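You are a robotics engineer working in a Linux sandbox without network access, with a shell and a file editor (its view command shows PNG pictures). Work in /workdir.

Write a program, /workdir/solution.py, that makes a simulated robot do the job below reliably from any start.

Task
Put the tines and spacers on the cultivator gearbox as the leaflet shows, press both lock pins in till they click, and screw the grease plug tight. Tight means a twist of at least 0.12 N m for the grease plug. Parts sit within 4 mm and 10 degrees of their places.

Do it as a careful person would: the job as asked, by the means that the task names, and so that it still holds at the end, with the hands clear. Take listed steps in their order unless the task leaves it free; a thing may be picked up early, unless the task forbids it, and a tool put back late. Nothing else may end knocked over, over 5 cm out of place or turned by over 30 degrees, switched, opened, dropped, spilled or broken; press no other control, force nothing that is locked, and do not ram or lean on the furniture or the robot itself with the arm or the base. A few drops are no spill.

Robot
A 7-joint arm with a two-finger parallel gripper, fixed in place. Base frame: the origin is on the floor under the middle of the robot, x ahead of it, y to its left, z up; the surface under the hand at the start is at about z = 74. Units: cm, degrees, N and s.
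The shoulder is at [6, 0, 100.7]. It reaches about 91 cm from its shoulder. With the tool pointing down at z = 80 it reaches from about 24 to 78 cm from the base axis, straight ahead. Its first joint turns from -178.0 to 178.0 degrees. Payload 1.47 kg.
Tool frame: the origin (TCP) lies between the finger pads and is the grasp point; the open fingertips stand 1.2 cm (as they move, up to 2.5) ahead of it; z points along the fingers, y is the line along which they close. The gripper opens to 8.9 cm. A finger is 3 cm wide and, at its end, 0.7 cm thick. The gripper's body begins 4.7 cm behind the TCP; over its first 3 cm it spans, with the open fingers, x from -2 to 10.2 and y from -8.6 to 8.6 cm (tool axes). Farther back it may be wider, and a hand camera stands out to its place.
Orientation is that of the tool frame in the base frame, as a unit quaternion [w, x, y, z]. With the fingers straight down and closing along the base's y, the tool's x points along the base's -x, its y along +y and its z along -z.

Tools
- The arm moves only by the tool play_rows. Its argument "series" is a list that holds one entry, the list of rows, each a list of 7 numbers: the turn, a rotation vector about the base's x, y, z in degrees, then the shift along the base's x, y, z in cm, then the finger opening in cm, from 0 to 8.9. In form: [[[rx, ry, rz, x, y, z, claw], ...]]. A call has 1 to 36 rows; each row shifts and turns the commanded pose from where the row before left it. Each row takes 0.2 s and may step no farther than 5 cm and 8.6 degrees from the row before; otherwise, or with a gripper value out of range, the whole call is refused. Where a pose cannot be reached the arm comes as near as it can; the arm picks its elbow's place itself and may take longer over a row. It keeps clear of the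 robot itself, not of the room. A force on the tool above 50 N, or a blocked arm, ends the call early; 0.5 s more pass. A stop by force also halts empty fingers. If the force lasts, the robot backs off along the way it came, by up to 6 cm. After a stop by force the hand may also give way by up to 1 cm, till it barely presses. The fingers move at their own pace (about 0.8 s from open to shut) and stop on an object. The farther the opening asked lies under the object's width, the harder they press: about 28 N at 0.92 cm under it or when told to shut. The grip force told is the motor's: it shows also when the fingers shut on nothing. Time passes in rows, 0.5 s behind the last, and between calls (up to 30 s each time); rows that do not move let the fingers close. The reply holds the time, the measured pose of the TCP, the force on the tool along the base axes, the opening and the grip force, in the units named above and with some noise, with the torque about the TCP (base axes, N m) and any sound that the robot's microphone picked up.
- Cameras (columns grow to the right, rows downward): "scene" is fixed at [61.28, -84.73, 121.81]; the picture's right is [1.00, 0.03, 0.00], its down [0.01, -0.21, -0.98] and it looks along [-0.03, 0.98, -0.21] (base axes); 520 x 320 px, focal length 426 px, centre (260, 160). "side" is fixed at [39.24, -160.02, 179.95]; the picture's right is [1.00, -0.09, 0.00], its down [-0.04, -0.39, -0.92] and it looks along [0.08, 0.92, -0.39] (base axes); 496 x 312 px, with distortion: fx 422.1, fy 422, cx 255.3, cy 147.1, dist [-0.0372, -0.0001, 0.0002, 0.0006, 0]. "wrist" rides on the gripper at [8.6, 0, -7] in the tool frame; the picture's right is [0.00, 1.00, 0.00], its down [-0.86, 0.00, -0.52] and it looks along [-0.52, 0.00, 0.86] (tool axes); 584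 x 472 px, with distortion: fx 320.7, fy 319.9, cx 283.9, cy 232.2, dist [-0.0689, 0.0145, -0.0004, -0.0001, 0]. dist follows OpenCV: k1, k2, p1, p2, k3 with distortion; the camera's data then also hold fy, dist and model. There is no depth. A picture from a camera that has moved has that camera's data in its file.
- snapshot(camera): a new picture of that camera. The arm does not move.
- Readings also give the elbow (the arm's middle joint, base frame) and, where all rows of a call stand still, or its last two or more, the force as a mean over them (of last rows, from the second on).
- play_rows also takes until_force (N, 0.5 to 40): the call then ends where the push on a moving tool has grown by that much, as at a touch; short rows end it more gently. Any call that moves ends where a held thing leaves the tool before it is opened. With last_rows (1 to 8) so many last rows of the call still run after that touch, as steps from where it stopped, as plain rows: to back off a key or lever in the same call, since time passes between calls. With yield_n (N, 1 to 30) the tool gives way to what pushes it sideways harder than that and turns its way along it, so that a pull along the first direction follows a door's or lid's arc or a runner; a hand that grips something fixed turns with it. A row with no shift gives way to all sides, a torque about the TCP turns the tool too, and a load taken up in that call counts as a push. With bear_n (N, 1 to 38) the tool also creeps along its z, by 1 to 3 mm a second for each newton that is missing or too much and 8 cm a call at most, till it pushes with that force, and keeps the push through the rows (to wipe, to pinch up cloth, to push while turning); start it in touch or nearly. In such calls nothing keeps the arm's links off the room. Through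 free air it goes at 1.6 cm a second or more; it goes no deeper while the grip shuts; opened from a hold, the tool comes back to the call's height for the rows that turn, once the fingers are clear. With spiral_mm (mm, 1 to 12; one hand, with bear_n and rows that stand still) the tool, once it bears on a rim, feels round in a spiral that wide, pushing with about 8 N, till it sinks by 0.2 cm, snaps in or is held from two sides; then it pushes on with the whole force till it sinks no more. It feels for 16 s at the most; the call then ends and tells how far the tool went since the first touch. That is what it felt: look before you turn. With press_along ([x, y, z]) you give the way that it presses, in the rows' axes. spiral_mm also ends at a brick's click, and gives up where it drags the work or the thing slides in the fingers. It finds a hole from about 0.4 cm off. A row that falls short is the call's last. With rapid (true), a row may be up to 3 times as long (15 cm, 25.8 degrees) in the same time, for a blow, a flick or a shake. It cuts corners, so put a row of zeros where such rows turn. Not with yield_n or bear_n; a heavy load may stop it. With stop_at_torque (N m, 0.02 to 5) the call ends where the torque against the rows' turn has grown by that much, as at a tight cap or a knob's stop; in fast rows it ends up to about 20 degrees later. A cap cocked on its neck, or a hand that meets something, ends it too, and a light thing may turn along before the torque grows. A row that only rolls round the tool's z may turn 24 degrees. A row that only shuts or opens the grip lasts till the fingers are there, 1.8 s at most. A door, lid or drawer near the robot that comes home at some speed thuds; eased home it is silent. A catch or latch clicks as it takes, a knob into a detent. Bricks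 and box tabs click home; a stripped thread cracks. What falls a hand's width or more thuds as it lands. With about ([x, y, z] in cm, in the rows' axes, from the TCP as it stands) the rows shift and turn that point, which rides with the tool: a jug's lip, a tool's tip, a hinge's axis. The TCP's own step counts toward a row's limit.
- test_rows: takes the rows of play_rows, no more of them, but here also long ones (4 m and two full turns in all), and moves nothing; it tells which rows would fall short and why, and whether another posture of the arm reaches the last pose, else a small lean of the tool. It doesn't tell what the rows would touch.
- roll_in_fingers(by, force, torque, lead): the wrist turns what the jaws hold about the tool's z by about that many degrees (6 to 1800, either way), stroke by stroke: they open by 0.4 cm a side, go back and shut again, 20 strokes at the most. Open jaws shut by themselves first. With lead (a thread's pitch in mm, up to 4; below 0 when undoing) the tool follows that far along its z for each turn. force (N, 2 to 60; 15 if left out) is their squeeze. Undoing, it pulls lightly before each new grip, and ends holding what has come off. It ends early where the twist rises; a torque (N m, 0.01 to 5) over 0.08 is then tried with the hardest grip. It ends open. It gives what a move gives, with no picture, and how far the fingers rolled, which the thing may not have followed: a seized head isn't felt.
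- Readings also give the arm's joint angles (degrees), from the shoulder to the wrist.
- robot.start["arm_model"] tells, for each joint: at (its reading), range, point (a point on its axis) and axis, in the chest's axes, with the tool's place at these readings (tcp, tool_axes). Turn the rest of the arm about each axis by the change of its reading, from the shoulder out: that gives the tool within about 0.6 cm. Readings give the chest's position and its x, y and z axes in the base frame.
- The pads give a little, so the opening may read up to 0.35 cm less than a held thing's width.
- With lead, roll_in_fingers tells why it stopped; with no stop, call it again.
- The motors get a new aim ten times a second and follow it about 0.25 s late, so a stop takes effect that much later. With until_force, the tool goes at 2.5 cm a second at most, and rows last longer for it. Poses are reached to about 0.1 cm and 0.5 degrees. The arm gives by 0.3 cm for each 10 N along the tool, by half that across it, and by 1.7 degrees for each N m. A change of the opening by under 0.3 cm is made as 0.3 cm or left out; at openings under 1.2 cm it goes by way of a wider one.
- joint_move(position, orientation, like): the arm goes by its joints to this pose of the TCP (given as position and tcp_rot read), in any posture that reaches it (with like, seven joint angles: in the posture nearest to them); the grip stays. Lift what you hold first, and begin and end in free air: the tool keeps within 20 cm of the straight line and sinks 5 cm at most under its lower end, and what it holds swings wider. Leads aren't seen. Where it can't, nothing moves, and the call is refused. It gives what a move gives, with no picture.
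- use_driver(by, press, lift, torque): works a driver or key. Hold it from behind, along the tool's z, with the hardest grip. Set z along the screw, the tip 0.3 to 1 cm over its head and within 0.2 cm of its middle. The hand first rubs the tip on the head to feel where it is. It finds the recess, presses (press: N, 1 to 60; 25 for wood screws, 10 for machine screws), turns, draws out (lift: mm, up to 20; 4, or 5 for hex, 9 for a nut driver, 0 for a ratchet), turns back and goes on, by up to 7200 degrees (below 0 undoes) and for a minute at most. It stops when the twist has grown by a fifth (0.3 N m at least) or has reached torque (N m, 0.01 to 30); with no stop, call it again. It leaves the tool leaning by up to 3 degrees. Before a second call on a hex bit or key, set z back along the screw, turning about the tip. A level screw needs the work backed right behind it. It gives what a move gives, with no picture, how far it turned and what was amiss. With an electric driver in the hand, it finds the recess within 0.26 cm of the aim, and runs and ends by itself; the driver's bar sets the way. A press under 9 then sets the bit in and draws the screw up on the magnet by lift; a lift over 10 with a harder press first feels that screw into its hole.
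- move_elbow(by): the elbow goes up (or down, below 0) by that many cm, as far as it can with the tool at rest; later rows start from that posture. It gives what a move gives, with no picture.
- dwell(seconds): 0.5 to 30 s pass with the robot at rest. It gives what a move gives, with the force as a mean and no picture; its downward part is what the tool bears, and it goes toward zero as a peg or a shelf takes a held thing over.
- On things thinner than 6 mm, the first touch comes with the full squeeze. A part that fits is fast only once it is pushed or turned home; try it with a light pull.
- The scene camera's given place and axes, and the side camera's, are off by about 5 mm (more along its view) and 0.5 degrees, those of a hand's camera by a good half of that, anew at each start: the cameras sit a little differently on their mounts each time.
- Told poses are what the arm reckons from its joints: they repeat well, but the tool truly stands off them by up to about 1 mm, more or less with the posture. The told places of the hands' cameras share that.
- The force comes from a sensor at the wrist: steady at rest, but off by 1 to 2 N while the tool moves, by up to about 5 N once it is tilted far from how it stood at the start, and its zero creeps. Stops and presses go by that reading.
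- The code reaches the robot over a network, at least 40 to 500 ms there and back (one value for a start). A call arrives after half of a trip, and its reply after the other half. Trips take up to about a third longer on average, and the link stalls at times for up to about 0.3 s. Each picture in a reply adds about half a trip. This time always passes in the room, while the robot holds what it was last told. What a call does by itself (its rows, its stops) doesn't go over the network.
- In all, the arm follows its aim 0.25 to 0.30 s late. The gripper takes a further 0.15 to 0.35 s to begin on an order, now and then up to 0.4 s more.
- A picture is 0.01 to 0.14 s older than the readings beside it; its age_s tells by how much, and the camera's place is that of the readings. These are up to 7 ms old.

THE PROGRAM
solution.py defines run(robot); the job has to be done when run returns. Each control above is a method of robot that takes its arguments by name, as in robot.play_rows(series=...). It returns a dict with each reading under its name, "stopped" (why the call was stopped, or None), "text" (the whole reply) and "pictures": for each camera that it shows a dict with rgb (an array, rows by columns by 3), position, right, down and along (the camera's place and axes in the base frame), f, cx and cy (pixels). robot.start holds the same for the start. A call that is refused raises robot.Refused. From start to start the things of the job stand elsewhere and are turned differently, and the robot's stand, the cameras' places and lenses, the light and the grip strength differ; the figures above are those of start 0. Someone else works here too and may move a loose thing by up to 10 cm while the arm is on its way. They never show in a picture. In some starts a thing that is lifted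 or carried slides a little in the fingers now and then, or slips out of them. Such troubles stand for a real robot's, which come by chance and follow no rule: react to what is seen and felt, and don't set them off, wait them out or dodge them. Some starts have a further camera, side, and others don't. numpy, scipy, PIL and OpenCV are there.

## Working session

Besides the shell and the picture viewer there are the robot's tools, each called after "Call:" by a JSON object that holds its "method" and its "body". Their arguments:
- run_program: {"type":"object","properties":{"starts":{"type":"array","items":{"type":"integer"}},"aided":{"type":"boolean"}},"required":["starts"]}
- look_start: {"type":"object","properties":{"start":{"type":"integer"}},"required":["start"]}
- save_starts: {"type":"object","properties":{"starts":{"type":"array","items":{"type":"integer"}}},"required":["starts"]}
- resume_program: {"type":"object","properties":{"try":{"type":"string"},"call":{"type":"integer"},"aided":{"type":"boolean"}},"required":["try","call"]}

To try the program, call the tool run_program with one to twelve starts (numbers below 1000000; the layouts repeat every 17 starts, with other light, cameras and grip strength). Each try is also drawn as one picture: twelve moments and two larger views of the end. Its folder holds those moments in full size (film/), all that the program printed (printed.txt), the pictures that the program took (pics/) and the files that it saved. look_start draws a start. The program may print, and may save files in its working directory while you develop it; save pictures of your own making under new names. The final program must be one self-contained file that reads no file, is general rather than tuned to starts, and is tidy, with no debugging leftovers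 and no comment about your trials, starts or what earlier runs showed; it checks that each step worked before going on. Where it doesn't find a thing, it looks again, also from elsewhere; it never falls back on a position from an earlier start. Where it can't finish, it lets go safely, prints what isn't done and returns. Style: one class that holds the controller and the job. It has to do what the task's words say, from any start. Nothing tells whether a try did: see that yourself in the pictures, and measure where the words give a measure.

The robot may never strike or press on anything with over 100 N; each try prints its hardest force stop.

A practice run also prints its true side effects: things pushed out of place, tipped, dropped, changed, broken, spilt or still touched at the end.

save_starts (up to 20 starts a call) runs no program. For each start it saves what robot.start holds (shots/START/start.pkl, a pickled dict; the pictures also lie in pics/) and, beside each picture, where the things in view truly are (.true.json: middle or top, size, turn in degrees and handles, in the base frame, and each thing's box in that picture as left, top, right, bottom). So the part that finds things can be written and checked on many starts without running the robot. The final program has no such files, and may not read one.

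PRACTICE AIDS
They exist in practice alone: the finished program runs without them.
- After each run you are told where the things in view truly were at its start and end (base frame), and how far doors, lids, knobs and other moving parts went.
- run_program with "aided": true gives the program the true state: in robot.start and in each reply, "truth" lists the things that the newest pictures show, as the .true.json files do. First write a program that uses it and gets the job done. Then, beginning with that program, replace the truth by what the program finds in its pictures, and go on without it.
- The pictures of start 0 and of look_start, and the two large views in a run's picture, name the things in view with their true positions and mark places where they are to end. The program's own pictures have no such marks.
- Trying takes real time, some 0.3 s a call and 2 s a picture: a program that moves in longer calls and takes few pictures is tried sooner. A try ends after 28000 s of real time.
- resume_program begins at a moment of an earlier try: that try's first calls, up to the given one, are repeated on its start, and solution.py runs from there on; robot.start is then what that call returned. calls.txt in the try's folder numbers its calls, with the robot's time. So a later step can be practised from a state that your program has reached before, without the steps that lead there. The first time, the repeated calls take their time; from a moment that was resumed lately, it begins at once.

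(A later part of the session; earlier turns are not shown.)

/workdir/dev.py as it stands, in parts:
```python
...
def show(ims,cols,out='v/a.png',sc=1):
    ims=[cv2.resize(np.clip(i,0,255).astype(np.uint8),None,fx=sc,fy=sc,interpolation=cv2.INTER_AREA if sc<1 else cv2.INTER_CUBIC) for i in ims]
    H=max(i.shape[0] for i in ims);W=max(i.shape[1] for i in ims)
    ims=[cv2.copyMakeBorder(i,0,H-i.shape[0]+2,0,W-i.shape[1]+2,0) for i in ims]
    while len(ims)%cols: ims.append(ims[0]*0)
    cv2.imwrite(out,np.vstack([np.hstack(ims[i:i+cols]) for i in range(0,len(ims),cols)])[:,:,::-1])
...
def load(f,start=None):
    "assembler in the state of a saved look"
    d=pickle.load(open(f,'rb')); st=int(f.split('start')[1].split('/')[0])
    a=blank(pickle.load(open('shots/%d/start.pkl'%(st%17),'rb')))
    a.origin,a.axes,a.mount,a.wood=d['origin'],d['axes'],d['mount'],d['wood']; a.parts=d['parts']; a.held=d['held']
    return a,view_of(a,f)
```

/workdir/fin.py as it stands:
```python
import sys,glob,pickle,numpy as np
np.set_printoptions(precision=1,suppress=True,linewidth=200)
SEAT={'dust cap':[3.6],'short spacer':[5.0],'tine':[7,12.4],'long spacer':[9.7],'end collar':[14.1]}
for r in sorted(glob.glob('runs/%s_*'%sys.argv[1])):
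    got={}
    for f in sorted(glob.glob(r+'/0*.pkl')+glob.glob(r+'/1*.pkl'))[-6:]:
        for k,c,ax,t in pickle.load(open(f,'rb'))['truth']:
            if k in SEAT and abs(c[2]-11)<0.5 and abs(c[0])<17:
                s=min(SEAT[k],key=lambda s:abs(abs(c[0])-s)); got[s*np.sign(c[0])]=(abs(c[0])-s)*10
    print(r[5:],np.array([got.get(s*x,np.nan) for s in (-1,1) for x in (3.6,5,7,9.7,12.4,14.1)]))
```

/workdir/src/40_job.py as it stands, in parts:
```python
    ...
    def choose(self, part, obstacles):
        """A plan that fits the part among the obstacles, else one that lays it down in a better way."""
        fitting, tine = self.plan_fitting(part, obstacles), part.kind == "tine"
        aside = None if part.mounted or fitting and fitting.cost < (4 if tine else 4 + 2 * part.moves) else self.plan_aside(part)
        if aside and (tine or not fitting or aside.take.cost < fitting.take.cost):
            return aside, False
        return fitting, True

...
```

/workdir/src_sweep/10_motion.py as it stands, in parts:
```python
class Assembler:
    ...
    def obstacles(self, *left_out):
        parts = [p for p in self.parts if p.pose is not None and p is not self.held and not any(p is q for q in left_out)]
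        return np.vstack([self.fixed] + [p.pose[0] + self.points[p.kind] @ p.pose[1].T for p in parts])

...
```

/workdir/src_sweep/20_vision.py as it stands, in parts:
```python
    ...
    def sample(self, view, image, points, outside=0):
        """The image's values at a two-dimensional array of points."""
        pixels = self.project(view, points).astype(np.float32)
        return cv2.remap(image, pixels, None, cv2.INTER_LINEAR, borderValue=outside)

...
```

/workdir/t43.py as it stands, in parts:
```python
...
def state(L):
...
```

Call:
{"method": "run_program", "body": {"starts": [64,67,61,71,72,73,74,75,76,77], "aided": true}}

```text
start 64: the program ran to its end; ended at 691 s after 326 calls; force stops 0; side effects: none; picture: runs/038_start64/film.png
truly, at the start (base frame, cm): dust cap middle [18.4, 58.7, 77.3], turned -135.0 degrees; short spacer middle [14.2, 63.0, 76.3], turned -135.0 degrees; star tine middle [22.9, 76.0, 82.7], turned 45.0 degrees; long spacer middle [9.4, 67.7, 76.3], turned -135.0 degrees; star tine middle [16.6, 82.3, 82.7], turned 45.0 degrees; end collar middle [4.8, 72.4, 76.7], turned -135.0 degrees; dust cap middle [44.6, 32.6, 77.3], turned -135.0 degrees; short spacer middle [48.8, 28.3, 76.3], turned -135.0 degrees; star tine middle [61.8, 37.1, 82.7], turned 45.0 degrees; long spacer middle [53.6, 23.6, 76.3], turned -135.0 degrees; star tine middle [68.2, 30.7, 82.7], turned 45.0 degrees; end collar middle [58.2, 18.9, 76.7], turned -135.0 degrees; lock pin middle [17.4, 51.5, 75.0], turned -170.0 degrees; lock pin middle [32.9, 40.3, 75.6], turned 50.0 degrees; grease plug middle [30.0, 42.3, 76.1], turned -32.0 degrees; cultivator gearbox middle [41.7, 55.9, 83.6], turned -45.0 degrees
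truly, at the end (base frame, cm): dust cap middle [38.1, 57.3, 85.9], turned 45.0 degrees; short spacer middle [37.1, 58.3, 85.9], turned 45.0 degrees; star tine middle [35.7, 59.7, 85.9], turned 45.0 degrees; long spacer middle [33.8, 61.6, 85.9], turned 45.0 degrees; star tine middle [31.8, 63.5, 85.9], turned 45.0 degrees; end collar middle [30.7, 64.8, 85.9], turned 45.0 degrees; dust cap middle [43.2, 52.2, 85.9], turned 45.0 degrees; short spacer middle [44.2, 51.3, 85.9], turned -135.0 degrees; star tine middle [45.6, 49.9, 85.9], turned -135.0 degrees; long spacer middle [47.5, 47.9, 85.9], turned 45.0 degrees; star tine middle [49.4, 46.0, 85.9], turned 45.0 degrees; end collar middle [50.6, 44.8, 85.9], turned 45.0 degrees; lock pin middle [29.7, 65.8, 86.5], turned -105.0 degrees; lock pin middle [51.6, 43.8, 86.5], turned -65.0 degrees; grease plug middle [40.6, 54.8, 91.7], turned 60.0 degrees; cultivator gearbox middle [41.7, 55.9, 83.6], turned -45.0 degrees
All parts are on, both pins clicked and the plug is tight.

start 67: the program ran to its end; ended at 1246 s after 603 calls; force stops 1, the hardest at 50 N; side effects: none; picture: runs/038_start67/film.png
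truly, at the start (base frame, cm): dust cap middle [18.4, 51.7, 77.3], turned -135.0 degrees; short spacer middle [14.2, 55.9, 76.3], turned -135.0 degrees; star tine middle [22.9, 68.9, 82.7], turned 45.0 degrees; long spacer middle [9.4, 60.6, 76.3], turned -135.0 degrees; star tine middle [16.6, 75.3, 82.7], turned 45.0 degrees; end collar middle [4.8, 65.3, 76.7], turned -135.0 degrees; dust cap middle [44.6, 25.5, 77.3], turned -135.0 degrees; short spacer middle [48.8, 21.3, 76.3], turned -135.0 degrees; star tine middle [61.8, 30.0, 82.7], turned 45.0 degrees; long spacer middle [53.6, 16.5, 76.3], turned -135.0 degrees; star tine middle [68.2, 23.6, 82.7], turned 45.0 degrees; lock pin middle [10.0, 49.5, 74.6], turned 35.0 degrees; lock pin middle [35.2, 33.6, 75.6], turned 1.0 degrees; grease plug middle [39.5, 25.3, 76.1], turned -50.0 degrees
truly, at the end (base frame, cm): dust cap middle [38.1, 50.3, 85.9], turned -135.0 degrees; short spacer middle [37.1, 51.3, 85.9], turned -135.0 degrees; star tine middle [35.7, 52.7, 85.9], turned 45.0 degrees; long spacer middle [33.8, 54.6, 85.9], turned -135.0 degrees; star tine middle [31.9, 56.5, 85.9], turned 45.0 degrees; end collar middle [30.7, 57.7, 85.9], turned -135.0 degrees; dust cap middle [43.2, 45.2, 85.9], turned 45.0 degrees; short spacer middle [44.2, 44.2, 85.9], turned -135.0 degrees; star tine middle [45.6, 42.8, 85.9], turned -135.0 degrees; long spacer middle [47.5, 40.9, 85.9], turned 45.0 degrees; star tine middle [49.4, 38.9, 85.9], turned 45.0 degrees; end collar middle [50.6, 37.8, 85.9], turned -135.0 degrees; lock pin middle [29.7, 58.7, 86.5], turned 18.0 degrees; lock pin middle [51.6, 36.8, 86.5], turned -63.0 degrees; grease plug middle [40.7, 47.7, 91.7], turned -120.0 degrees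; cultivator gearbox middle [41.7, 48.8, 83.6], turned -45.0 degrees
right dust cap: it slipped out of the fingers
right tine: it slipped out of the fingers
right tine: it slipped out of the fingers
left end collar: it slipped out of the fingers
All parts are on, both pins clicked and the plug is tight.

start 61: the program ran to its end; ended at 694 s after 344 calls; force stops 0; side effects: none; picture: runs/038_start61/film.png
truly, at the start (base frame, cm): dust cap middle [11.4, 44.6, 77.3], turned -135.0 degrees; short spacer middle [7.1, 48.8, 76.3], turned -135.0 degrees; star tine middle [15.9, 61.8, 82.7], turned 45.0 degrees; long spacer middle [2.4, 53.6, 76.3], turned -135.0 degrees; star tine middle [9.5, 68.2, 82.7], turned 45.0 degrees; end collar middle [-2.3, 58.2, 76.7], turned -135.0 degrees; dust cap middle [37.5, 18.4, 77.3], turned -135.0 degrees; short spacer middle [41.8, 14.2, 76.3], turned -135.0 degrees; star tine middle [54.8, 22.9, 82.7], turned 45.0 degrees; long spacer middle [46.5, 9.4, 76.3], turned -135.0 degrees; star tine middle [61.1, 16.6, 82.7], turned 45.0 degrees; end collar middle [51.2, 4.8, 76.7], turned -135.0 degrees; lock pin middle [19.2, 34.4, 75.6], turned 87.0 degrees; lock pin middle [27.3, 25.2, 75.6], turned 5.0 degrees; grease plug middle [27.3, 32.4, 76.1], turned -98.0 degrees; cultivator gearbox middle [34.7, 41.7, 83.6], turned -45.0 degrees
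truly, at the end (base frame, cm): dust cap middle [31.1, 43.2, 85.9], turned -135.0 degrees; short spacer middle [30.1, 44.2, 85.9], turned -135.0 degrees; star tine middle [28.7, 45.6, 85.9], turned -135.0 degrees; long spacer middle [26.7, 47.5, 85.9], turned -135.0 degrees; star tine middle [24.8, 49.4, 85.9], turned -135.0 degrees; end collar middle [23.6, 50.7, 85.9], turned -135.0 degrees; dust cap middle [36.2, 38.1, 85.9], turned -135.0 degrees; short spacer middle [37.2, 37.1, 85.9], turned -135.0 degrees; star tine middle [38.5, 35.7, 85.9], turned 45.0 degrees; long spacer middle [40.4, 33.8, 85.9], turned 45.0 degrees; star tine middle [42.3, 31.9, 85.9], turned 45.0 degrees; lock pin middle [22.6, 51.7, 86.5], turned 151.0 degrees; lock pin middle [44.6, 29.7, 86.5], turned -65.0 degrees; grease plug middle [33.6, 40.7, 91.7], turned -147.0 degrees; cultivator gearbox middle [34.7, 41.7, 83.6], turned -45.0 degrees; tine kit board middle [32.2, 39.3, 78.3], turned -45.0 degrees
All parts are on, both pins clicked and the plug is tight.

start 71: the program ran to its end; ended at 724 s after 360 calls; force stops 0; side effects: none; picture: runs/038_start71/film.png
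truly, at the start (base frame, cm): dust cap middle [22.0, 41.1, 77.3], turned -135.0 degrees; short spacer middle [17.7, 45.3, 76.3], turned -135.0 degrees; star tine middle [26.5, 58.3, 82.7], turned 45.0 degrees; long spacer middle [13.0, 50.0, 76.3], turned -135.0 degrees; star tine middle [20.1, 64.7, 82.7], turned 45.0 degrees; end collar middle [8.3, 54.7, 76.7], turned -135.0 degrees; dust cap middle [48.1, 14.9, 77.3], turned -135.0 degrees; short spacer middle [52.4, 10.7, 76.3], turned -135.0 degrees; star tine middle [65.4, 19.4, 82.7], turned 45.0 degrees; long spacer middle [57.1, 5.9, 76.3], turned -135.0 degrees; star tine middle [71.7, 13.1, 82.7], turned 45.0 degrees; end collar middle [61.8, 1.3, 76.7], turned -135.0 degrees; lock pin middle [29.8, 21.7, 74.7], turned 3.0 degrees; lock pin middle [41.2, 17.3, 75.6], turned 93.0 degrees; grease plug middle [37.3, 21.4, 76.1], turned 10.0 degrees
truly, at the end (base frame, cm): dust cap middle [41.7, 39.7, 85.9], turned -135.0 degrees; short spacer middle [40.7, 40.7, 85.9], turned -135.0 degrees; star tine middle [39.2, 42.1, 85.9], turned -135.0 degrees; long spacer middle [37.3, 44.0, 85.9], turned -135.0 degrees; star tine middle [35.4, 45.9, 85.9], turned 45.0 degrees; end collar middle [34.2, 47.1, 85.9], turned -135.0 degrees; dust cap middle [46.8, 34.6, 85.9], turned -135.0 degrees; short spacer middle [47.8, 33.6, 85.9], turned -135.0 degrees; star tine middle [49.2, 32.2, 85.9], turned -135.0 degrees; long spacer middle [51.0, 30.3, 85.9], turned 45.0 degrees; star tine middle [53.0, 28.4, 85.9], turned -135.0 degrees; end collar middle [54.2, 27.2, 85.9], turned -135.0 degrees; lock pin middle [33.2, 48.1, 86.5], turned -124.0 degrees; lock pin middle [55.2, 26.2, 86.5], turned -84.0 degrees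; grease plug middle [44.2, 37.2, 91.7], turned 23.0 degrees; cultivator gearbox middle [45.3, 38.2, 83.6], turned -45.0 degrees
All parts are on, both pins clicked and the plug is tight.

start 72: the program ran to its end; ended at 726 s after 352 calls; force stops 0; side effects: none; picture: runs/038_start72/film.png
truly, at the start (base frame, cm): dust cap middle [25.5, 44.6, 77.3], turned -135.0 degrees; short spacer middle [21.2, 48.8, 76.3], turned -135.0 degrees; star tine middle [30.0, 61.8, 82.7], turned 45.0 degrees; long spacer middle [16.5, 53.6, 76.3], turned -135.0 degrees; star tine middle [23.6, 68.2, 82.7], turned 45.0 degrees; end collar middle [11.8, 58.2, 76.7], turned -135.0 degrees; dust cap middle [51.7, 18.5, 77.3], turned -135.0 degrees; short spacer middle [55.9, 14.2, 76.3], turned -135.0 degrees; star tine middle [68.9, 23.0, 82.7], turned 45.0 degrees; long spacer middle [60.6, 9.5, 76.3], turned -135.0 degrees; star tine middle [75.3, 16.6, 82.7], turned 45.0 degrees; end collar middle [65.3, 4.8, 76.7], turned -135.0 degrees; lock pin middle [35.4, 39.2, 75.6], turned -29.0 degrees; lock pin middle [47.7, 26.5, 75.6], turned 79.0 degrees; grease plug middle [38.0, 25.6, 76.1], turned 78.0 degrees
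truly, at the end (base frame, cm): dust cap middle [45.2, 43.2, 85.9], turned 45.0 degrees; short spacer middle [44.2, 44.2, 85.9], turned -135.0 degrees; star tine middle [42.8, 45.6, 85.9], turned -133.0 degrees; long spacer middle [40.9, 47.5, 85.9], turned -135.0 degrees; star tine middle [39.0, 49.5, 85.9], turned -135.0 degrees; end collar middle [37.7, 50.7, 85.9], turned -135.0 degrees; dust cap middle [50.3, 38.1, 85.9], turned -135.0 degrees; short spacer middle [51.2, 37.1, 85.9], turned 45.0 degrees; star tine middle [52.7, 35.7, 85.9], turned -135.0 degrees; long spacer middle [54.6, 33.8, 85.9], turned 45.0 degrees; star tine middle [56.5, 31.9, 85.9], turned -135.0 degrees; end collar middle [57.7, 30.7, 85.9], turned 45.0 degrees; lock pin middle [36.7, 51.7, 86.5], turned 154.0 degrees; lock pin middle [58.7, 29.7, 86.5], turned -65.0 degrees; grease plug middle [47.7, 40.7, 91.7], turned 79.0 degrees; cultivator gearbox middle [48.8, 41.7, 83.6], turned -45.0 degrees
All parts are on, both pins clicked and the plug is tight.

start 73: the program ran to its end; ended at 970 s after 490 calls; force stops 1, the hardest at 51 N; side effects: none; picture: runs/038_start73/film.png
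truly, at the start (base frame, cm): dust cap middle [32.6, 44.6, 77.3], turned -135.0 degrees; star tine middle [37.1, 61.8, 82.7], turned 45.0 degrees; long spacer middle [23.6, 53.6, 76.3], turned -135.0 degrees; star tine middle [30.7, 68.2, 82.7], turned 45.0 degrees; dust cap middle [58.7, 18.5, 77.3], turned -135.0 degrees; short spacer middle [63.0, 14.2, 76.3], turned -135.0 degrees; star tine middle [76.0, 23.0, 82.7], turned 45.0 degrees; long spacer middle [67.7, 9.5, 76.3], turned -135.0 degrees; star tine middle [82.3, 16.6, 82.7], turned 45.0 degrees; end collar middle [72.4, 4.8, 76.7], turned -135.0 degrees; lock pin middle [38.2, 26.6, 74.7], turned 28.0 degrees; lock pin middle [49.4, 31.9, 75.6], turned 11.0 degrees; grease plug middle [48.3, 26.8, 76.1], turned 40.0 degrees
truly, at the end (base frame, cm): dust cap middle [52.2, 43.2, 85.9], turned 45.0 degrees; short spacer middle [51.2, 44.2, 85.9], turned 45.0 degrees; star tine middle [49.8, 45.6, 85.9], turned -135.0 degrees; long spacer middle [47.9, 47.5, 85.9], turned 45.0 degrees; star tine middle [46.0, 49.5, 85.9], turned -54.0 degrees; end collar middle [44.8, 50.7, 85.9], turned -135.0 degrees; dust cap middle [57.3, 38.1, 85.9], turned 45.0 degrees; short spacer middle [58.3, 37.2, 85.9], turned -135.0 degrees; star tine middle [59.7, 35.7, 85.9], turned -135.0 degrees; long spacer middle [61.7, 33.8, 85.9], turned 45.0 degrees; star tine middle [63.5, 31.9, 85.9], turned 45.0 degrees; end collar middle [64.7, 30.7, 85.9], turned -135.0 degrees; lock pin middle [43.8, 51.7, 86.5], turned 134.0 degrees; lock pin middle [65.8, 29.7, 86.5], turned -64.0 degrees; grease plug middle [54.8, 40.7, 91.7], turned 42.0 degrees; cultivator gearbox middle [55.8, 41.7, 83.6], turned -45.0 degrees
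left tine: it slipped out of the fingers
right end collar: it slipped out of the fingers
All parts are on, both pins clicked and the plug is tight.

start 74: the program ran to its end; ended at 816 s after 410 calls; force stops 1, the hardest at 50 N; side effects: none; picture: runs/038_start74/film.png
truly, at the start (base frame, cm): dust cap middle [29.0, 41.1, 77.3], turned -135.0 degrees; short spacer middle [24.8, 45.3, 76.3], turned -135.0 degrees; star tine middle [33.5, 58.3, 82.7], turned 45.0 degrees; long spacer middle [20.0, 50.0, 76.3], turned -135.0 degrees; star tine middle [27.2, 64.7, 82.7], turned 45.0 degrees; end collar middle [15.4, 54.7, 76.7], turned -135.0 degrees; dust cap middle [55.2, 14.9, 77.3], turned -135.0 degrees; short spacer middle [59.4, 10.7, 76.3], turned -135.0 degrees; star tine middle [72.4, 19.4, 82.7], turned 45.0 degrees; long spacer middle [64.2, 5.9, 76.3], turned -135.0 degrees; star tine middle [78.8, 13.1, 82.7], turned 45.0 degrees; end collar middle [68.8, 1.3, 76.7], turned -135.0 degrees; lock pin middle [37.1, 29.9, 75.6], turned 81.0 degrees; lock pin middle [51.7, 20.5, 75.6], turned 124.0 degrees; grease plug middle [40.8, 22.9, 76.1], turned -178.0 degrees
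truly, at the end (base frame, cm): dust cap middle [48.7, 39.7, 85.9], turned -135.0 degrees; short spacer middle [47.7, 40.7, 85.9], turned -135.0 degrees; star tine middle [46.3, 42.1, 85.9], turned -135.0 degrees; long spacer middle [44.4, 44.0, 85.9], turned -135.0 degrees; star tine middle [42.5, 45.9, 85.9], turned -135.0 degrees; dust cap middle [53.8, 34.6, 85.9], turned -135.0 degrees; short spacer middle [54.8, 33.6, 85.9], turned -135.0 degrees; star tine middle [56.2, 32.2, 85.9], turned 45.0 degrees; long spacer middle [58.1, 30.3, 85.9], turned 45.0 degrees; star tine middle [60.0, 28.4, 85.9], turned 45.0 degrees; end collar middle [61.2, 27.2, 85.9], turned -135.0 degrees; lock pin middle [40.3, 48.1, 86.5], turned 156.0 degrees; lock pin middle [62.2, 26.2, 86.5], turned -76.0 degrees; grease plug middle [51.3, 37.2, 91.7], turned 179.0 degrees; cultivator gearbox middle [52.3, 38.2, 83.6], turned -45.0 degrees; tine kit board middle [49.8, 35.7, 78.3], turned -45.0 degrees
right lock pin: it slipped out of the fingers
left dust cap: it slipped out of the fingers
All parts are on, both pins clicked and the plug is tight.

start 75: the program ran to its end; ended at 911 s after 368 calls; force stops 0; side effects: none; picture: runs/038_start75/film.png
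truly, at the start (base frame, cm): dust cap middle [22.0, 55.2, 77.3], turned -135.0 degrees; short spacer middle [17.7, 59.4, 76.3], turned -135.0 degrees; star tine middle [26.4, 72.4, 82.7], turned 45.0 degrees; long spacer middle [13.0, 64.2, 76.3], turned -135.0 degrees; star tine middle [20.1, 78.8, 82.7], turned 45.0 degrees; end collar middle [8.3, 68.9, 76.7], turned -135.0 degrees; dust cap middle [48.1, 29.1, 77.3], turned -135.0 degrees; short spacer middle [52.4, 24.8, 76.3], turned -135.0 degrees; star tine middle [65.4, 33.6, 82.7], turned 45.0 degrees; long spacer middle [57.1, 20.1, 76.3], turned -135.0 degrees; star tine middle [71.7, 27.2, 82.7], turned 45.0 degrees; end collar middle [61.8, 15.4, 76.7], turned -135.0 degrees; lock pin middle [26.7, 44.3, 75.6], turned 29.0 degrees; lock pin middle [53.4, 59.8, 75.6], turned -27.0 degrees; grease plug middle [37.2, 39.8, 76.1], turned 114.0 degrees; cultivator gearbox middle [45.2, 52.3, 83.6], turned -45.0 degrees
truly, at the end (base frame, cm): dust cap middle [41.6, 53.9, 85.9], turned 45.0 degrees; short spacer middle [40.6, 54.9, 85.9], turned 45.0 degrees; star tine middle [39.2, 56.3, 85.9], turned 45.0 degrees; long spacer middle [37.3, 58.2, 85.9], turned 45.0 degrees; star tine middle [35.3, 60.0, 85.9], turned -135.0 degrees; end collar middle [34.1, 61.3, 85.9], turned 45.0 degrees; dust cap middle [46.8, 48.8, 85.9], turned -135.0 degrees; short spacer middle [47.8, 47.9, 85.9], turned -135.0 degrees; star tine middle [49.2, 46.4, 85.9], turned 45.0 degrees; long spacer middle [51.1, 44.5, 85.9], turned 45.0 degrees; star tine middle [53.0, 42.6, 85.9], turned 45.0 degrees; end collar middle [54.2, 41.5, 85.9], turned -135.0 degrees; lock pin middle [33.1, 62.3, 86.5], turned 170.0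 degrees; lock pin middle [55.2, 40.4, 86.5], turned -87.0 degrees; grease plug middle [44.2, 51.4, 91.7], turned 137.0 degrees; cultivator gearbox middle [45.2, 52.4, 83.6], turned -45.0 degrees
All parts are on, both pins clicked and the plug is tight.

start 76: the program ran to its end; ended at 863 s after 399 calls; force stops 1, the hardest at 50 N; side effects: none; picture: runs/038_start76/film.png
truly, at the start (base frame, cm): dust cap middle [11.3, 51.7, 77.3], turned -135.0 degrees; short spacer middle [7.1, 55.9, 76.3], turned -135.0 degrees; star tine middle [15.8, 68.9, 82.7], turned 45.0 degrees; long spacer middle [2.4, 60.6, 76.3], turned -135.0 degrees; star tine middle [9.5, 75.3, 82.7], turned 45.0 degrees; end collar middle [-2.3, 65.3, 76.7], turned -135.0 degrees; dust cap middle [37.5, 25.5, 77.3], turned -135.0 degrees; short spacer middle [41.8, 21.3, 76.3], turned -135.0 degrees; star tine middle [54.7, 30.0, 82.7], turned 45.0 degrees; long spacer middle [46.5, 16.5, 76.3], turned -135.0 degrees; star tine middle [61.1, 23.7, 82.7], turned 45.0 degrees; end collar middle [51.2, 11.9, 76.7], turned -135.0 degrees; lock pin middle [32.8, 34.2, 75.6], turned 97.0 degrees; grease plug middle [21.9, 36.2, 76.1], turned 144.0 degrees; cultivator gearbox middle [34.6, 48.8, 83.6], turned -45.0 degrees; tine kit board middle [32.2, 46.3, 78.3], turned -45.0 degrees
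truly, at the end (base frame, cm): dust cap middle [31.1, 50.3, 85.9], turned -135.0 degrees; short spacer middle [30.1, 51.3, 85.9], turned -135.0 degrees; star tine middle [28.6, 52.7, 85.9], turned 45.0 degrees; long spacer middle [26.7, 54.6, 85.9], turned -135.0 degrees; star tine middle [24.8, 56.5, 85.9], turned 45.0 degrees; end collar middle [23.6, 57.8, 85.9], turned 45.0 degrees; dust cap middle [36.1, 45.2, 85.9], turned -135.0 degrees; short spacer middle [37.1, 44.3, 85.9], turned -135.0 degrees; star tine middle [38.6, 42.8, 85.9], turned -135.0 degrees; long spacer middle [40.4, 40.9, 85.9], turned 45.0 degrees; star tine middle [42.4, 39.0, 85.9], turned -135.0 degrees; end collar middle [43.6, 37.8, 85.9], turned -135.0 degrees; lock pin middle [44.6, 36.8, 86.5], turned -46.0 degrees; grease plug middle [33.6, 47.8, 91.7], turned 67.0 degrees; cultivator gearbox middle [34.6, 48.8, 83.6], turned -45.0 degrees; tine kit board middle [32.2, 46.3, 78.3], turned -45.0 degrees
All parts are on, both pins clicked and the plug is tight.

start 77: the program ran to its end; ended at 804 s after 380 calls; force stops 0; side effects: none; picture: runs/038_start77/film.png
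truly, at the start (base frame, cm): dust cap middle [14.9, 41.1, 77.3], turned -135.0 degrees; short spacer middle [10.6, 45.3, 76.3], turned -135.0 degrees; star tine middle [19.4, 58.3, 82.7], turned 45.0 degrees; long spacer middle [5.9, 50.0, 76.3], turned -135.0 degrees; star tine middle [13.0, 64.7, 82.7], turned 45.0 degrees; end collar middle [1.2, 54.7, 76.7], turned -135.0 degrees; dust cap middle [41.1, 14.9, 77.3], turned -135.0 degrees; short spacer middle [45.3, 10.7, 76.3], turned -135.0 degrees; star tine middle [58.3, 19.4, 82.7], turned 45.0 degrees; long spacer middle [50.0, 5.9, 76.3], turned -135.0 degrees; star tine middle [64.7, 13.1, 82.7], turned 45.0 degrees; end collar middle [54.7, 1.3, 76.7], turned -135.0 degrees; lock pin middle [17.2, 31.5, 75.6], turned 79.0 degrees; lock pin middle [29.1, 21.2, 75.6], turned 27.0 degrees; grease plug middle [38.9, 20.9, 76.1], turned 22.0 degrees; cultivator gearbox middle [38.2, 38.2, 83.6], turned -45.0 degrees
truly, at the end (base frame, cm): dust cap middle [34.6, 39.7, 85.9], turned -135.0 degrees; short spacer middle [33.6, 40.7, 85.9], turned -135.0 degrees; star tine middle [32.1, 42.1, 85.9], turned 45.0 degrees; long spacer middle [30.3, 44.0, 85.9], turned -135.0 degrees; star tine middle [28.3, 45.9, 85.9], turned 45.0 degrees; end collar middle [27.1, 47.1, 85.9], turned 45.0 degrees; dust cap middle [39.7, 34.6, 85.9], turned 45.0 degrees; short spacer middle [40.7, 33.6, 85.9], turned -135.0 degrees; star tine middle [42.1, 32.2, 85.9], turned -135.0 degrees; long spacer middle [44.0, 30.3, 85.9], turned -135.0 degrees; star tine middle [45.9, 28.4, 85.9], turned 45.0 degrees; end collar middle [47.1, 27.2, 85.9], turned -135.0 degrees; lock pin middle [26.1, 48.1, 86.5], turned 121.0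 degrees; lock pin middle [48.1, 26.2, 86.5], turned -62.0 degrees; grease plug middle [37.1, 37.2, 91.7], turned 153.0 degrees; cultivator gearbox middle [38.2, 38.2, 83.6], turned -45.0 degrees
left end collar: it slipped out of the fingers
All parts are on, both pins clicked and the plug is tight.
```

```bash
cd /workdir && python fin.py 038 && ls runs/038_start73/film && python - <<'EOF'
import cv2,glob
a=cv2.imread('start0/pics/000_scene.png'); print(a.shape)
EOF
ls v | head -30; awk 'length>140' src/[0-9]*.py | wc -l; awk 'length>130' src/[0-9]*.py | wc -l
```

```text
038_start61 [-2.4 -2.3 -2.5 -1.9 -2.  -1.4  2.5  2.7  1.8  1.6  1.5  2.2]
038_start64 [-0.5 -0.4 -0.6 -0.7 -0.2 -0.2  0.7  0.1 -0.1  0.5  0.4  0.3]
038_start67 [-0.4 -0.3 -0.5 -0.6 -0.7 -0.8  0.5  0.7  0.5  0.4  0.9  0.2]
038_start71 [-1.3 -1.1 -0.6 -0.8 -0.9 -0.9  1.4  1.5  1.3  0.5  1.1  1. ]
038_start72 [-1.2 -1.  -1.2 -1.4 -0.8 -0.1  1.3  0.7  1.2  1.1  1.   0.9]
038_start73 [ 0.1  0.3  0.1 -0.   0.5  0.5 -0.  -0.6 -0.1  0.5 -0.3 -0.4]
038_start74 [-1.4 -1.2 -1.4 -1.5 -1.7 -1.7  1.5  1.6  1.4  1.3  1.2  1.1]
038_start75 [-0.1  0.1 -0.1 -0.3 -0.4  0.3  0.9  0.3  0.9  0.7  0.6 -0.1]
038_start76 [-0.4 -0.3  0.2  0.1 -0.1  0.6 -0.1  0.   0.5 -0.3  0.2  0.2]
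038_start77 [-0.5 -0.4  0.1 -0.7 -0.1 -0.2  0.7  0.8  0.6  0.5  0.3  0.3]
00_0s.png
01_54s.png
02_92s.png
03_127s.png
04_163s.png
05_232s.png
06_290s.png
07_409s.png
08_516s.png
09_643s.png
10_877s.png
11_970s.png
(320, 520, 3)
a.png
b.png
b21.png
b22.png
col.p
r51.p
w0.png
w1.png
w2.png
7
33
```

View /workdir/runs/038_start73/film.png

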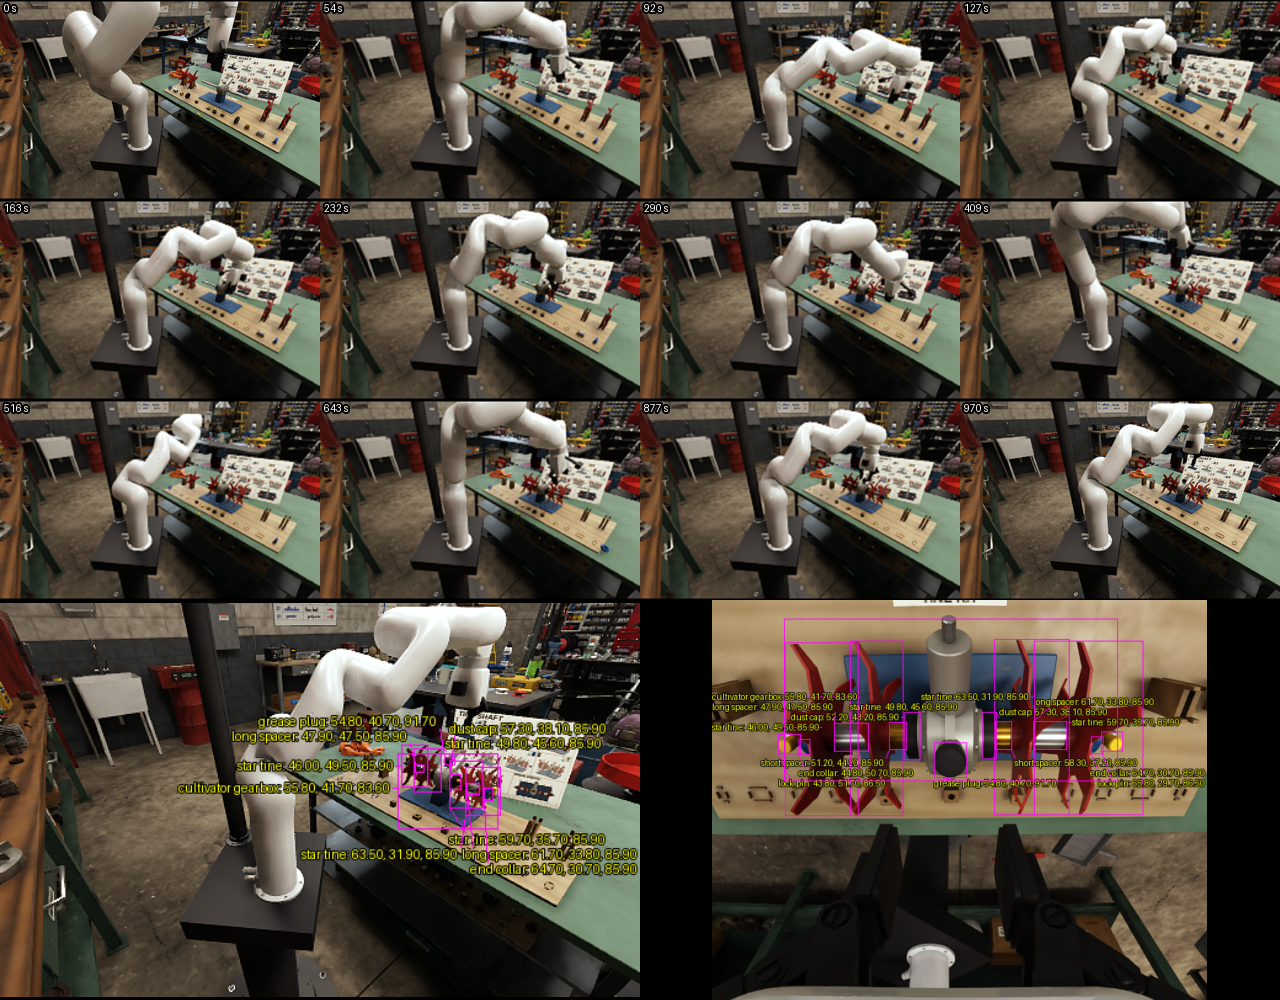

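```bash
cd /workdir && ls runs | head -8; ls runs/001*/pics runs/002*/pics 2>/dev/null | head -40; ls pics | head
```

```text
003_start0
004_start0
005_start10
005_start7
005_start9
006_start9
007_start0
008_start9
```

```bash
cd /workdir && ls runs/003_start0/pics runs/004_start0/pics | grep png | tr '\n' ' '; python - <<'EOF'
import cv2,glob,numpy as np
fs=sorted(glob.glob('runs/003_start0/pics/*wrist.png'))[:12]
ims=[cv2.resize(cv2.imread(f),None,fx=0.5,fy=0.5,interpolation=cv2.INTER_AREA) for f in fs]
for i,f in zip(ims,fs): cv2.putText(i,f[-13:-4],(4,14),0,0.45,(0,255,255),1)
while len(ims)%4: ims.append(ims[0]*0)
cv2.imwrite('v/a.png',np.vstack([np.hstack(ims[i:i+4]) for i in range(0,len(ims),4)]))
EOF
```

```text
000_scene.png 000_side.png 000_wrist.png 002_wrist.png 004_wrist.png 007_wrist.png 009_wrist.png 011_wrist.png 014_wrist.png 016_wrist.png 019_wrist.png 021_wrist.png 025_wrist.png 027_wrist.png 029_wrist.png 000_scene.png 000_side.png 000_wrist.png 004_wrist.png 006_wrist.png 009_wrist.png 014_wrist.png 016_wrist.png 018_wrist.png 022_wrist.png 026_wrist.png 028_wrist.png 030_wrist.png 035_wrist.png 037_wrist.png 039_wrist.png 042_wrist.png 044_wrist.png 046_wrist.png 053_wrist.png 055_wrist.png 
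```

View /workdir/v/a.png

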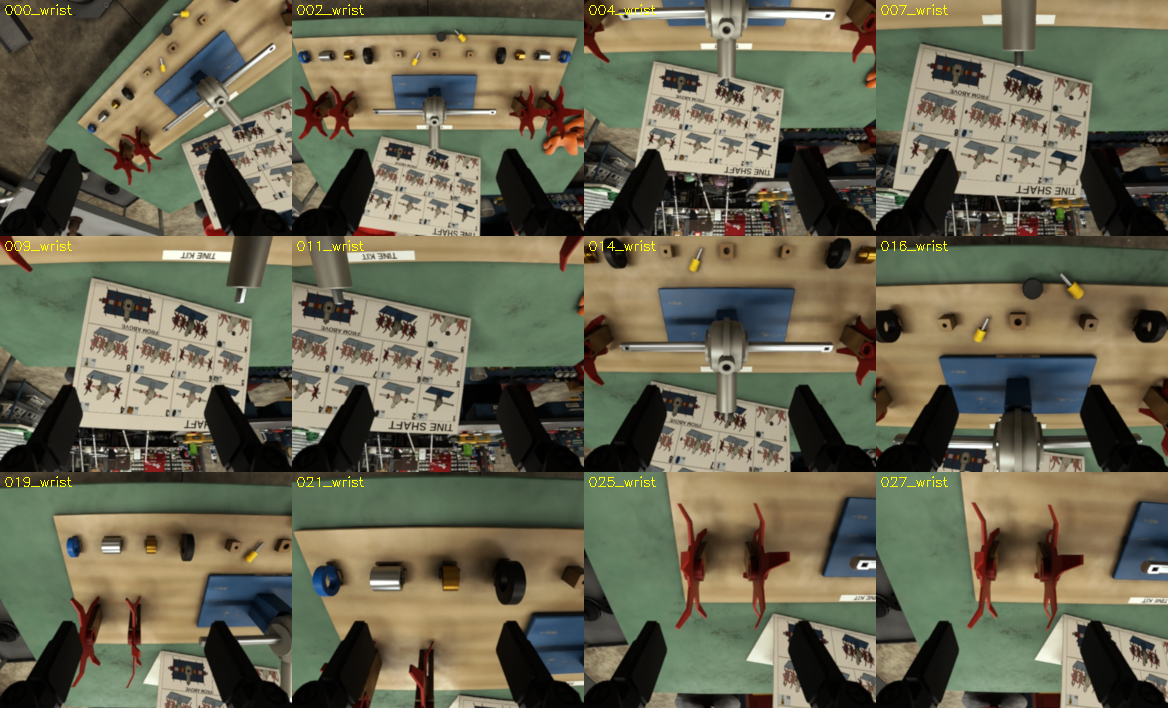

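```bash
cd /workdir && python - <<'EOF'
import cv2,numpy as np
a=cv2.imread('runs/003_start0/pics/007_wrist.png')[::-1,::-1]
c=a[60:400,130:550]
cv2.imwrite('v/a.png',cv2.resize(np.clip(c*1.35,0,255).astype(np.uint8),None,fx=3.2,fy=3.2,interpolation=cv2.INTER_LANCZOS4))
EOF
```

```text
(no output)
```

View /workdir/v/a.png

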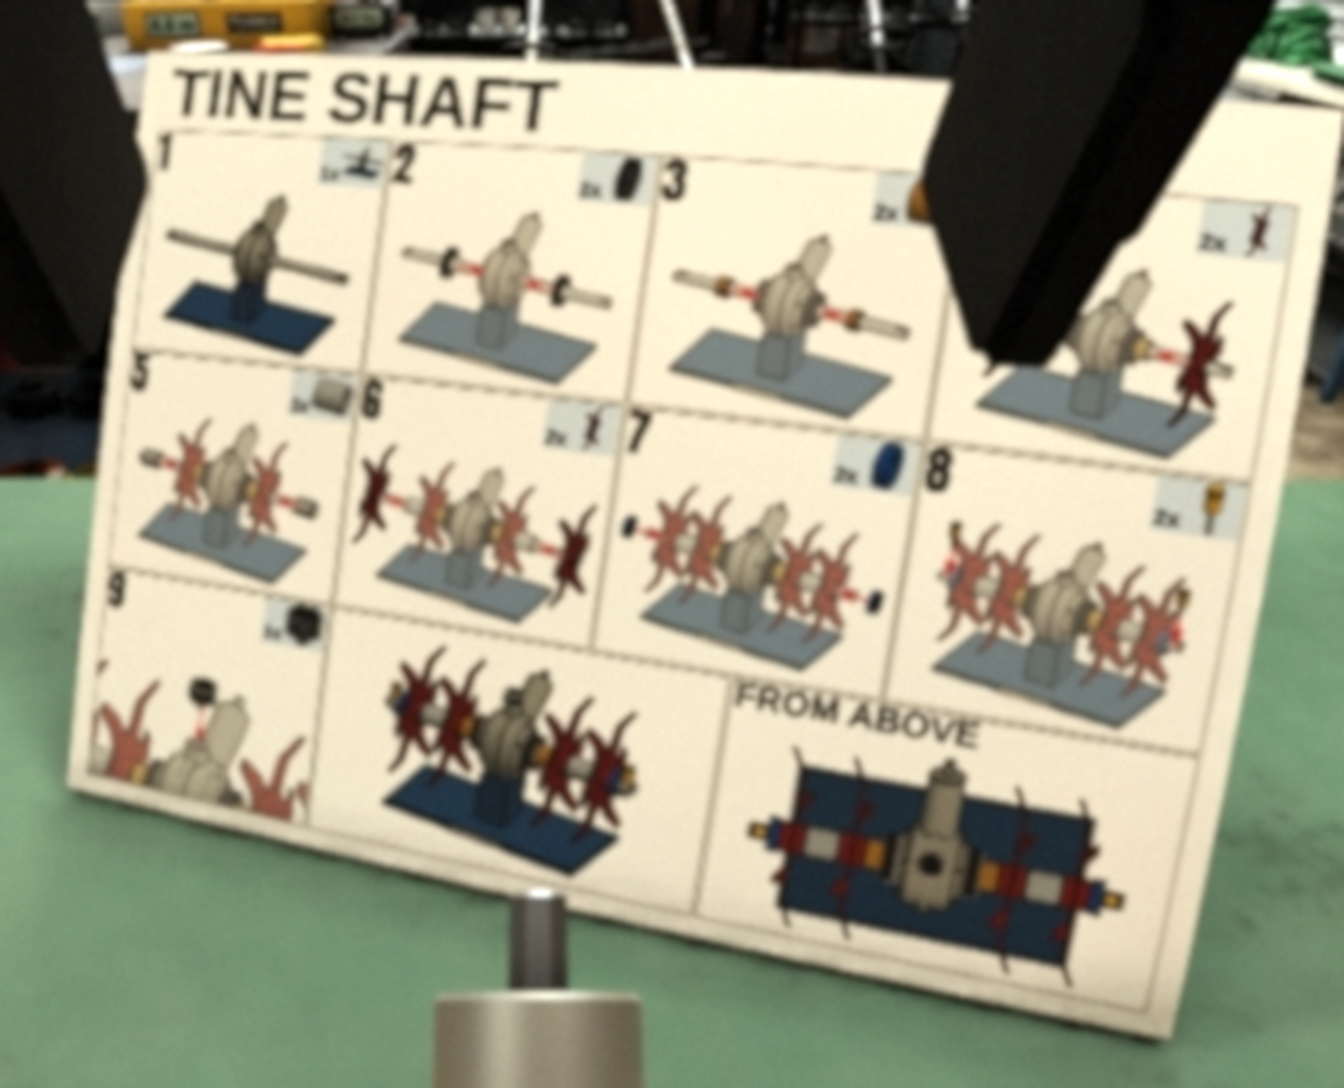

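```bash
cd /workdir && export OMP_NUM_THREADS=1; python - <<'EOF'
import json,glob
f=sorted(glob.glob('shots/0/pics/*wrist*.true.json')+glob.glob('shots/0/*wrist*.true.json'))[0]
d=json.load(open(f)); d=d['things'] if isinstance(d,dict) else d
print([t for t in d if 'tine' in t['name']][:2])
EOF
cat > t54.py <<'EOF'
from t43 import *
def one(L):
    a=state(L); s='L%d'%L
    for p in a.parts[:12]:
        if p.kind=='tine':
            pl,f=a.choose(p,a.obstacles(p)); s+=' %s%s %.1f'%('fit' if f else 'aside','FLIP' if pl.place[1][0,0]<0 else '',pl.cost)
        p.pose=(p.seat,np.eye(3)); p.mounted=True
    return s
with Pool(2) as P:
    for s in P.imap(one,range(17)): print(s,flush=True)
EOF
python t54.py; grep -H "tine #.*examined" runs/0[23]*/log.txt | grep -E "tilt (0|1|2|17[0-9]|180)/" | cut -c1-150 | head
```

```text
[{'name': 'star tine', 'centre': [22.9, 76.0, 82.7], 'size': [15.2, 17.0, 2.5], 'yaw': 45.0, 'tilt': 90, 'foot_top_z': [74.8, 90.7], 'box': [570, -3, 589, 70]}, {'name': 'star tine', 'centre': [16.5, 82.3, 82.7], 'size': [15.2, 17.0, 2.5], 'yaw': 45.0, 'tilt': 90, 'foot_top_z': [74.8, 90.7]}]
L0 fit 0.6 fit 5.2 fit 0.7 fit 4.7
L1 fit 0.7 fit 1.7 fit 0.8 fit 5.0
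L2 fit 0.4 fit 0.8 fit 0.4 fit 4.9
L3 fit 0.4 fit 0.4 fit 0.6 fit 0.4
L4 fit 0.6 fit 0.4 fit 1.0 fit 0.7
L5 fit 1.1 fit 0.7 fit 5.4 fit 1.1
L6 fit 0.7 fit 0.4 fit 1.3 fit 0.7
L7 fit 0.7 fit 1.7 fit 0.8 fit 5.0
L8 fit 0.4 fit 0.7 fit 0.4 fit 4.3
L9 fit 0.4 fit 0.4 fit 0.4 fit 0.4
L10 fit 0.4 fit 0.4 fit 0.4 fit 0.7
L11 fit 0.4 fit 0.4 fit 0.4 fit 0.7
L12 fit 1.1 fit 0.7 fit 5.4 fit 1.1
L13 fit 0.5 fit 5.2 fit 0.7 fit 4.7
L14 fit 0.9 fit 0.8 fit 1.7 fit 1.5
L15 fit 1.2 fit 0.4 fit 4.7 fit 0.7
L16 fit 0.4 fit 0.9 fit 0.4 fit 4.9
runs/021_start0/log.txt: 160 left tine #16 examined [-19.14  -4.57   1.84] (array([-19.25,  -4.73,   1.27]), array([ 0.01, -0.  , -1.  ])) err mm[ 1 -
runs/021_start2/log.txt: 244 left tine #21 examined [-14.14   0.05  11.08] (array([-16.37,   0.76,   1.96]), array([ 0.07, -0.  , -1.  ])) err mm[2 0 
runs/021_start5/log.txt:  80 right tine #10 examined [20.12  5.64  1.81] (array([20.05,  5.72,  1.81]), array([-0.06,  0.  , -1.  ])) err mm[0 0 1] ti
runs/025_start15/log.txt: 485 right tine #37 examined [21.55 -9.1   1.25] (array([21.59, -9.06,  1.25]), array([ 0.,  0., -1.])) err mm[ 1 -1  1] tilt
runs/031_start7/log.txt:1054 left tine #98 examined [-37.9   -7.67   1.21] (array([-37.91,  -7.62,   1.21]), array([ 0.01, -0.  , -1.  ])) err mm[0 0 
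runs/038_start73/log.txt: 437 left tine #39 examined [-38.79  13.01   1.21] (array([-38.84,  13.03,   1.22]), array([-0.01,  0.  ,  1.  ])) err mm[-2 
```

```bash
cd /workdir && export OMP_NUM_THREADS=1; python - <<'EOF'
from dev import *
ims=[]
for run,ns,pos in (('runs/038_start73',(38,39),(-38.84,13.03,1.22)),('runs/031_start7',(97,98),(-37.91,-7.62,1.21)),('runs/025_start15',(36,37),(21.59,-9.06,1.25))):
    for n in ns:
        a,v=load(glob.glob(run+'/%03d_*.pkl'%n)[0])
        y,x=np.meshgrid(np.arange(10,-10,-0.045),np.arange(-10,10,0.045),indexing='ij')
        ims.append(a.sample(v,v.rgb,np.array(pos)+np.dstack([x,y,0*x]))*1.2)
show(ims,3)
EOF
```

```text
(no output)
```

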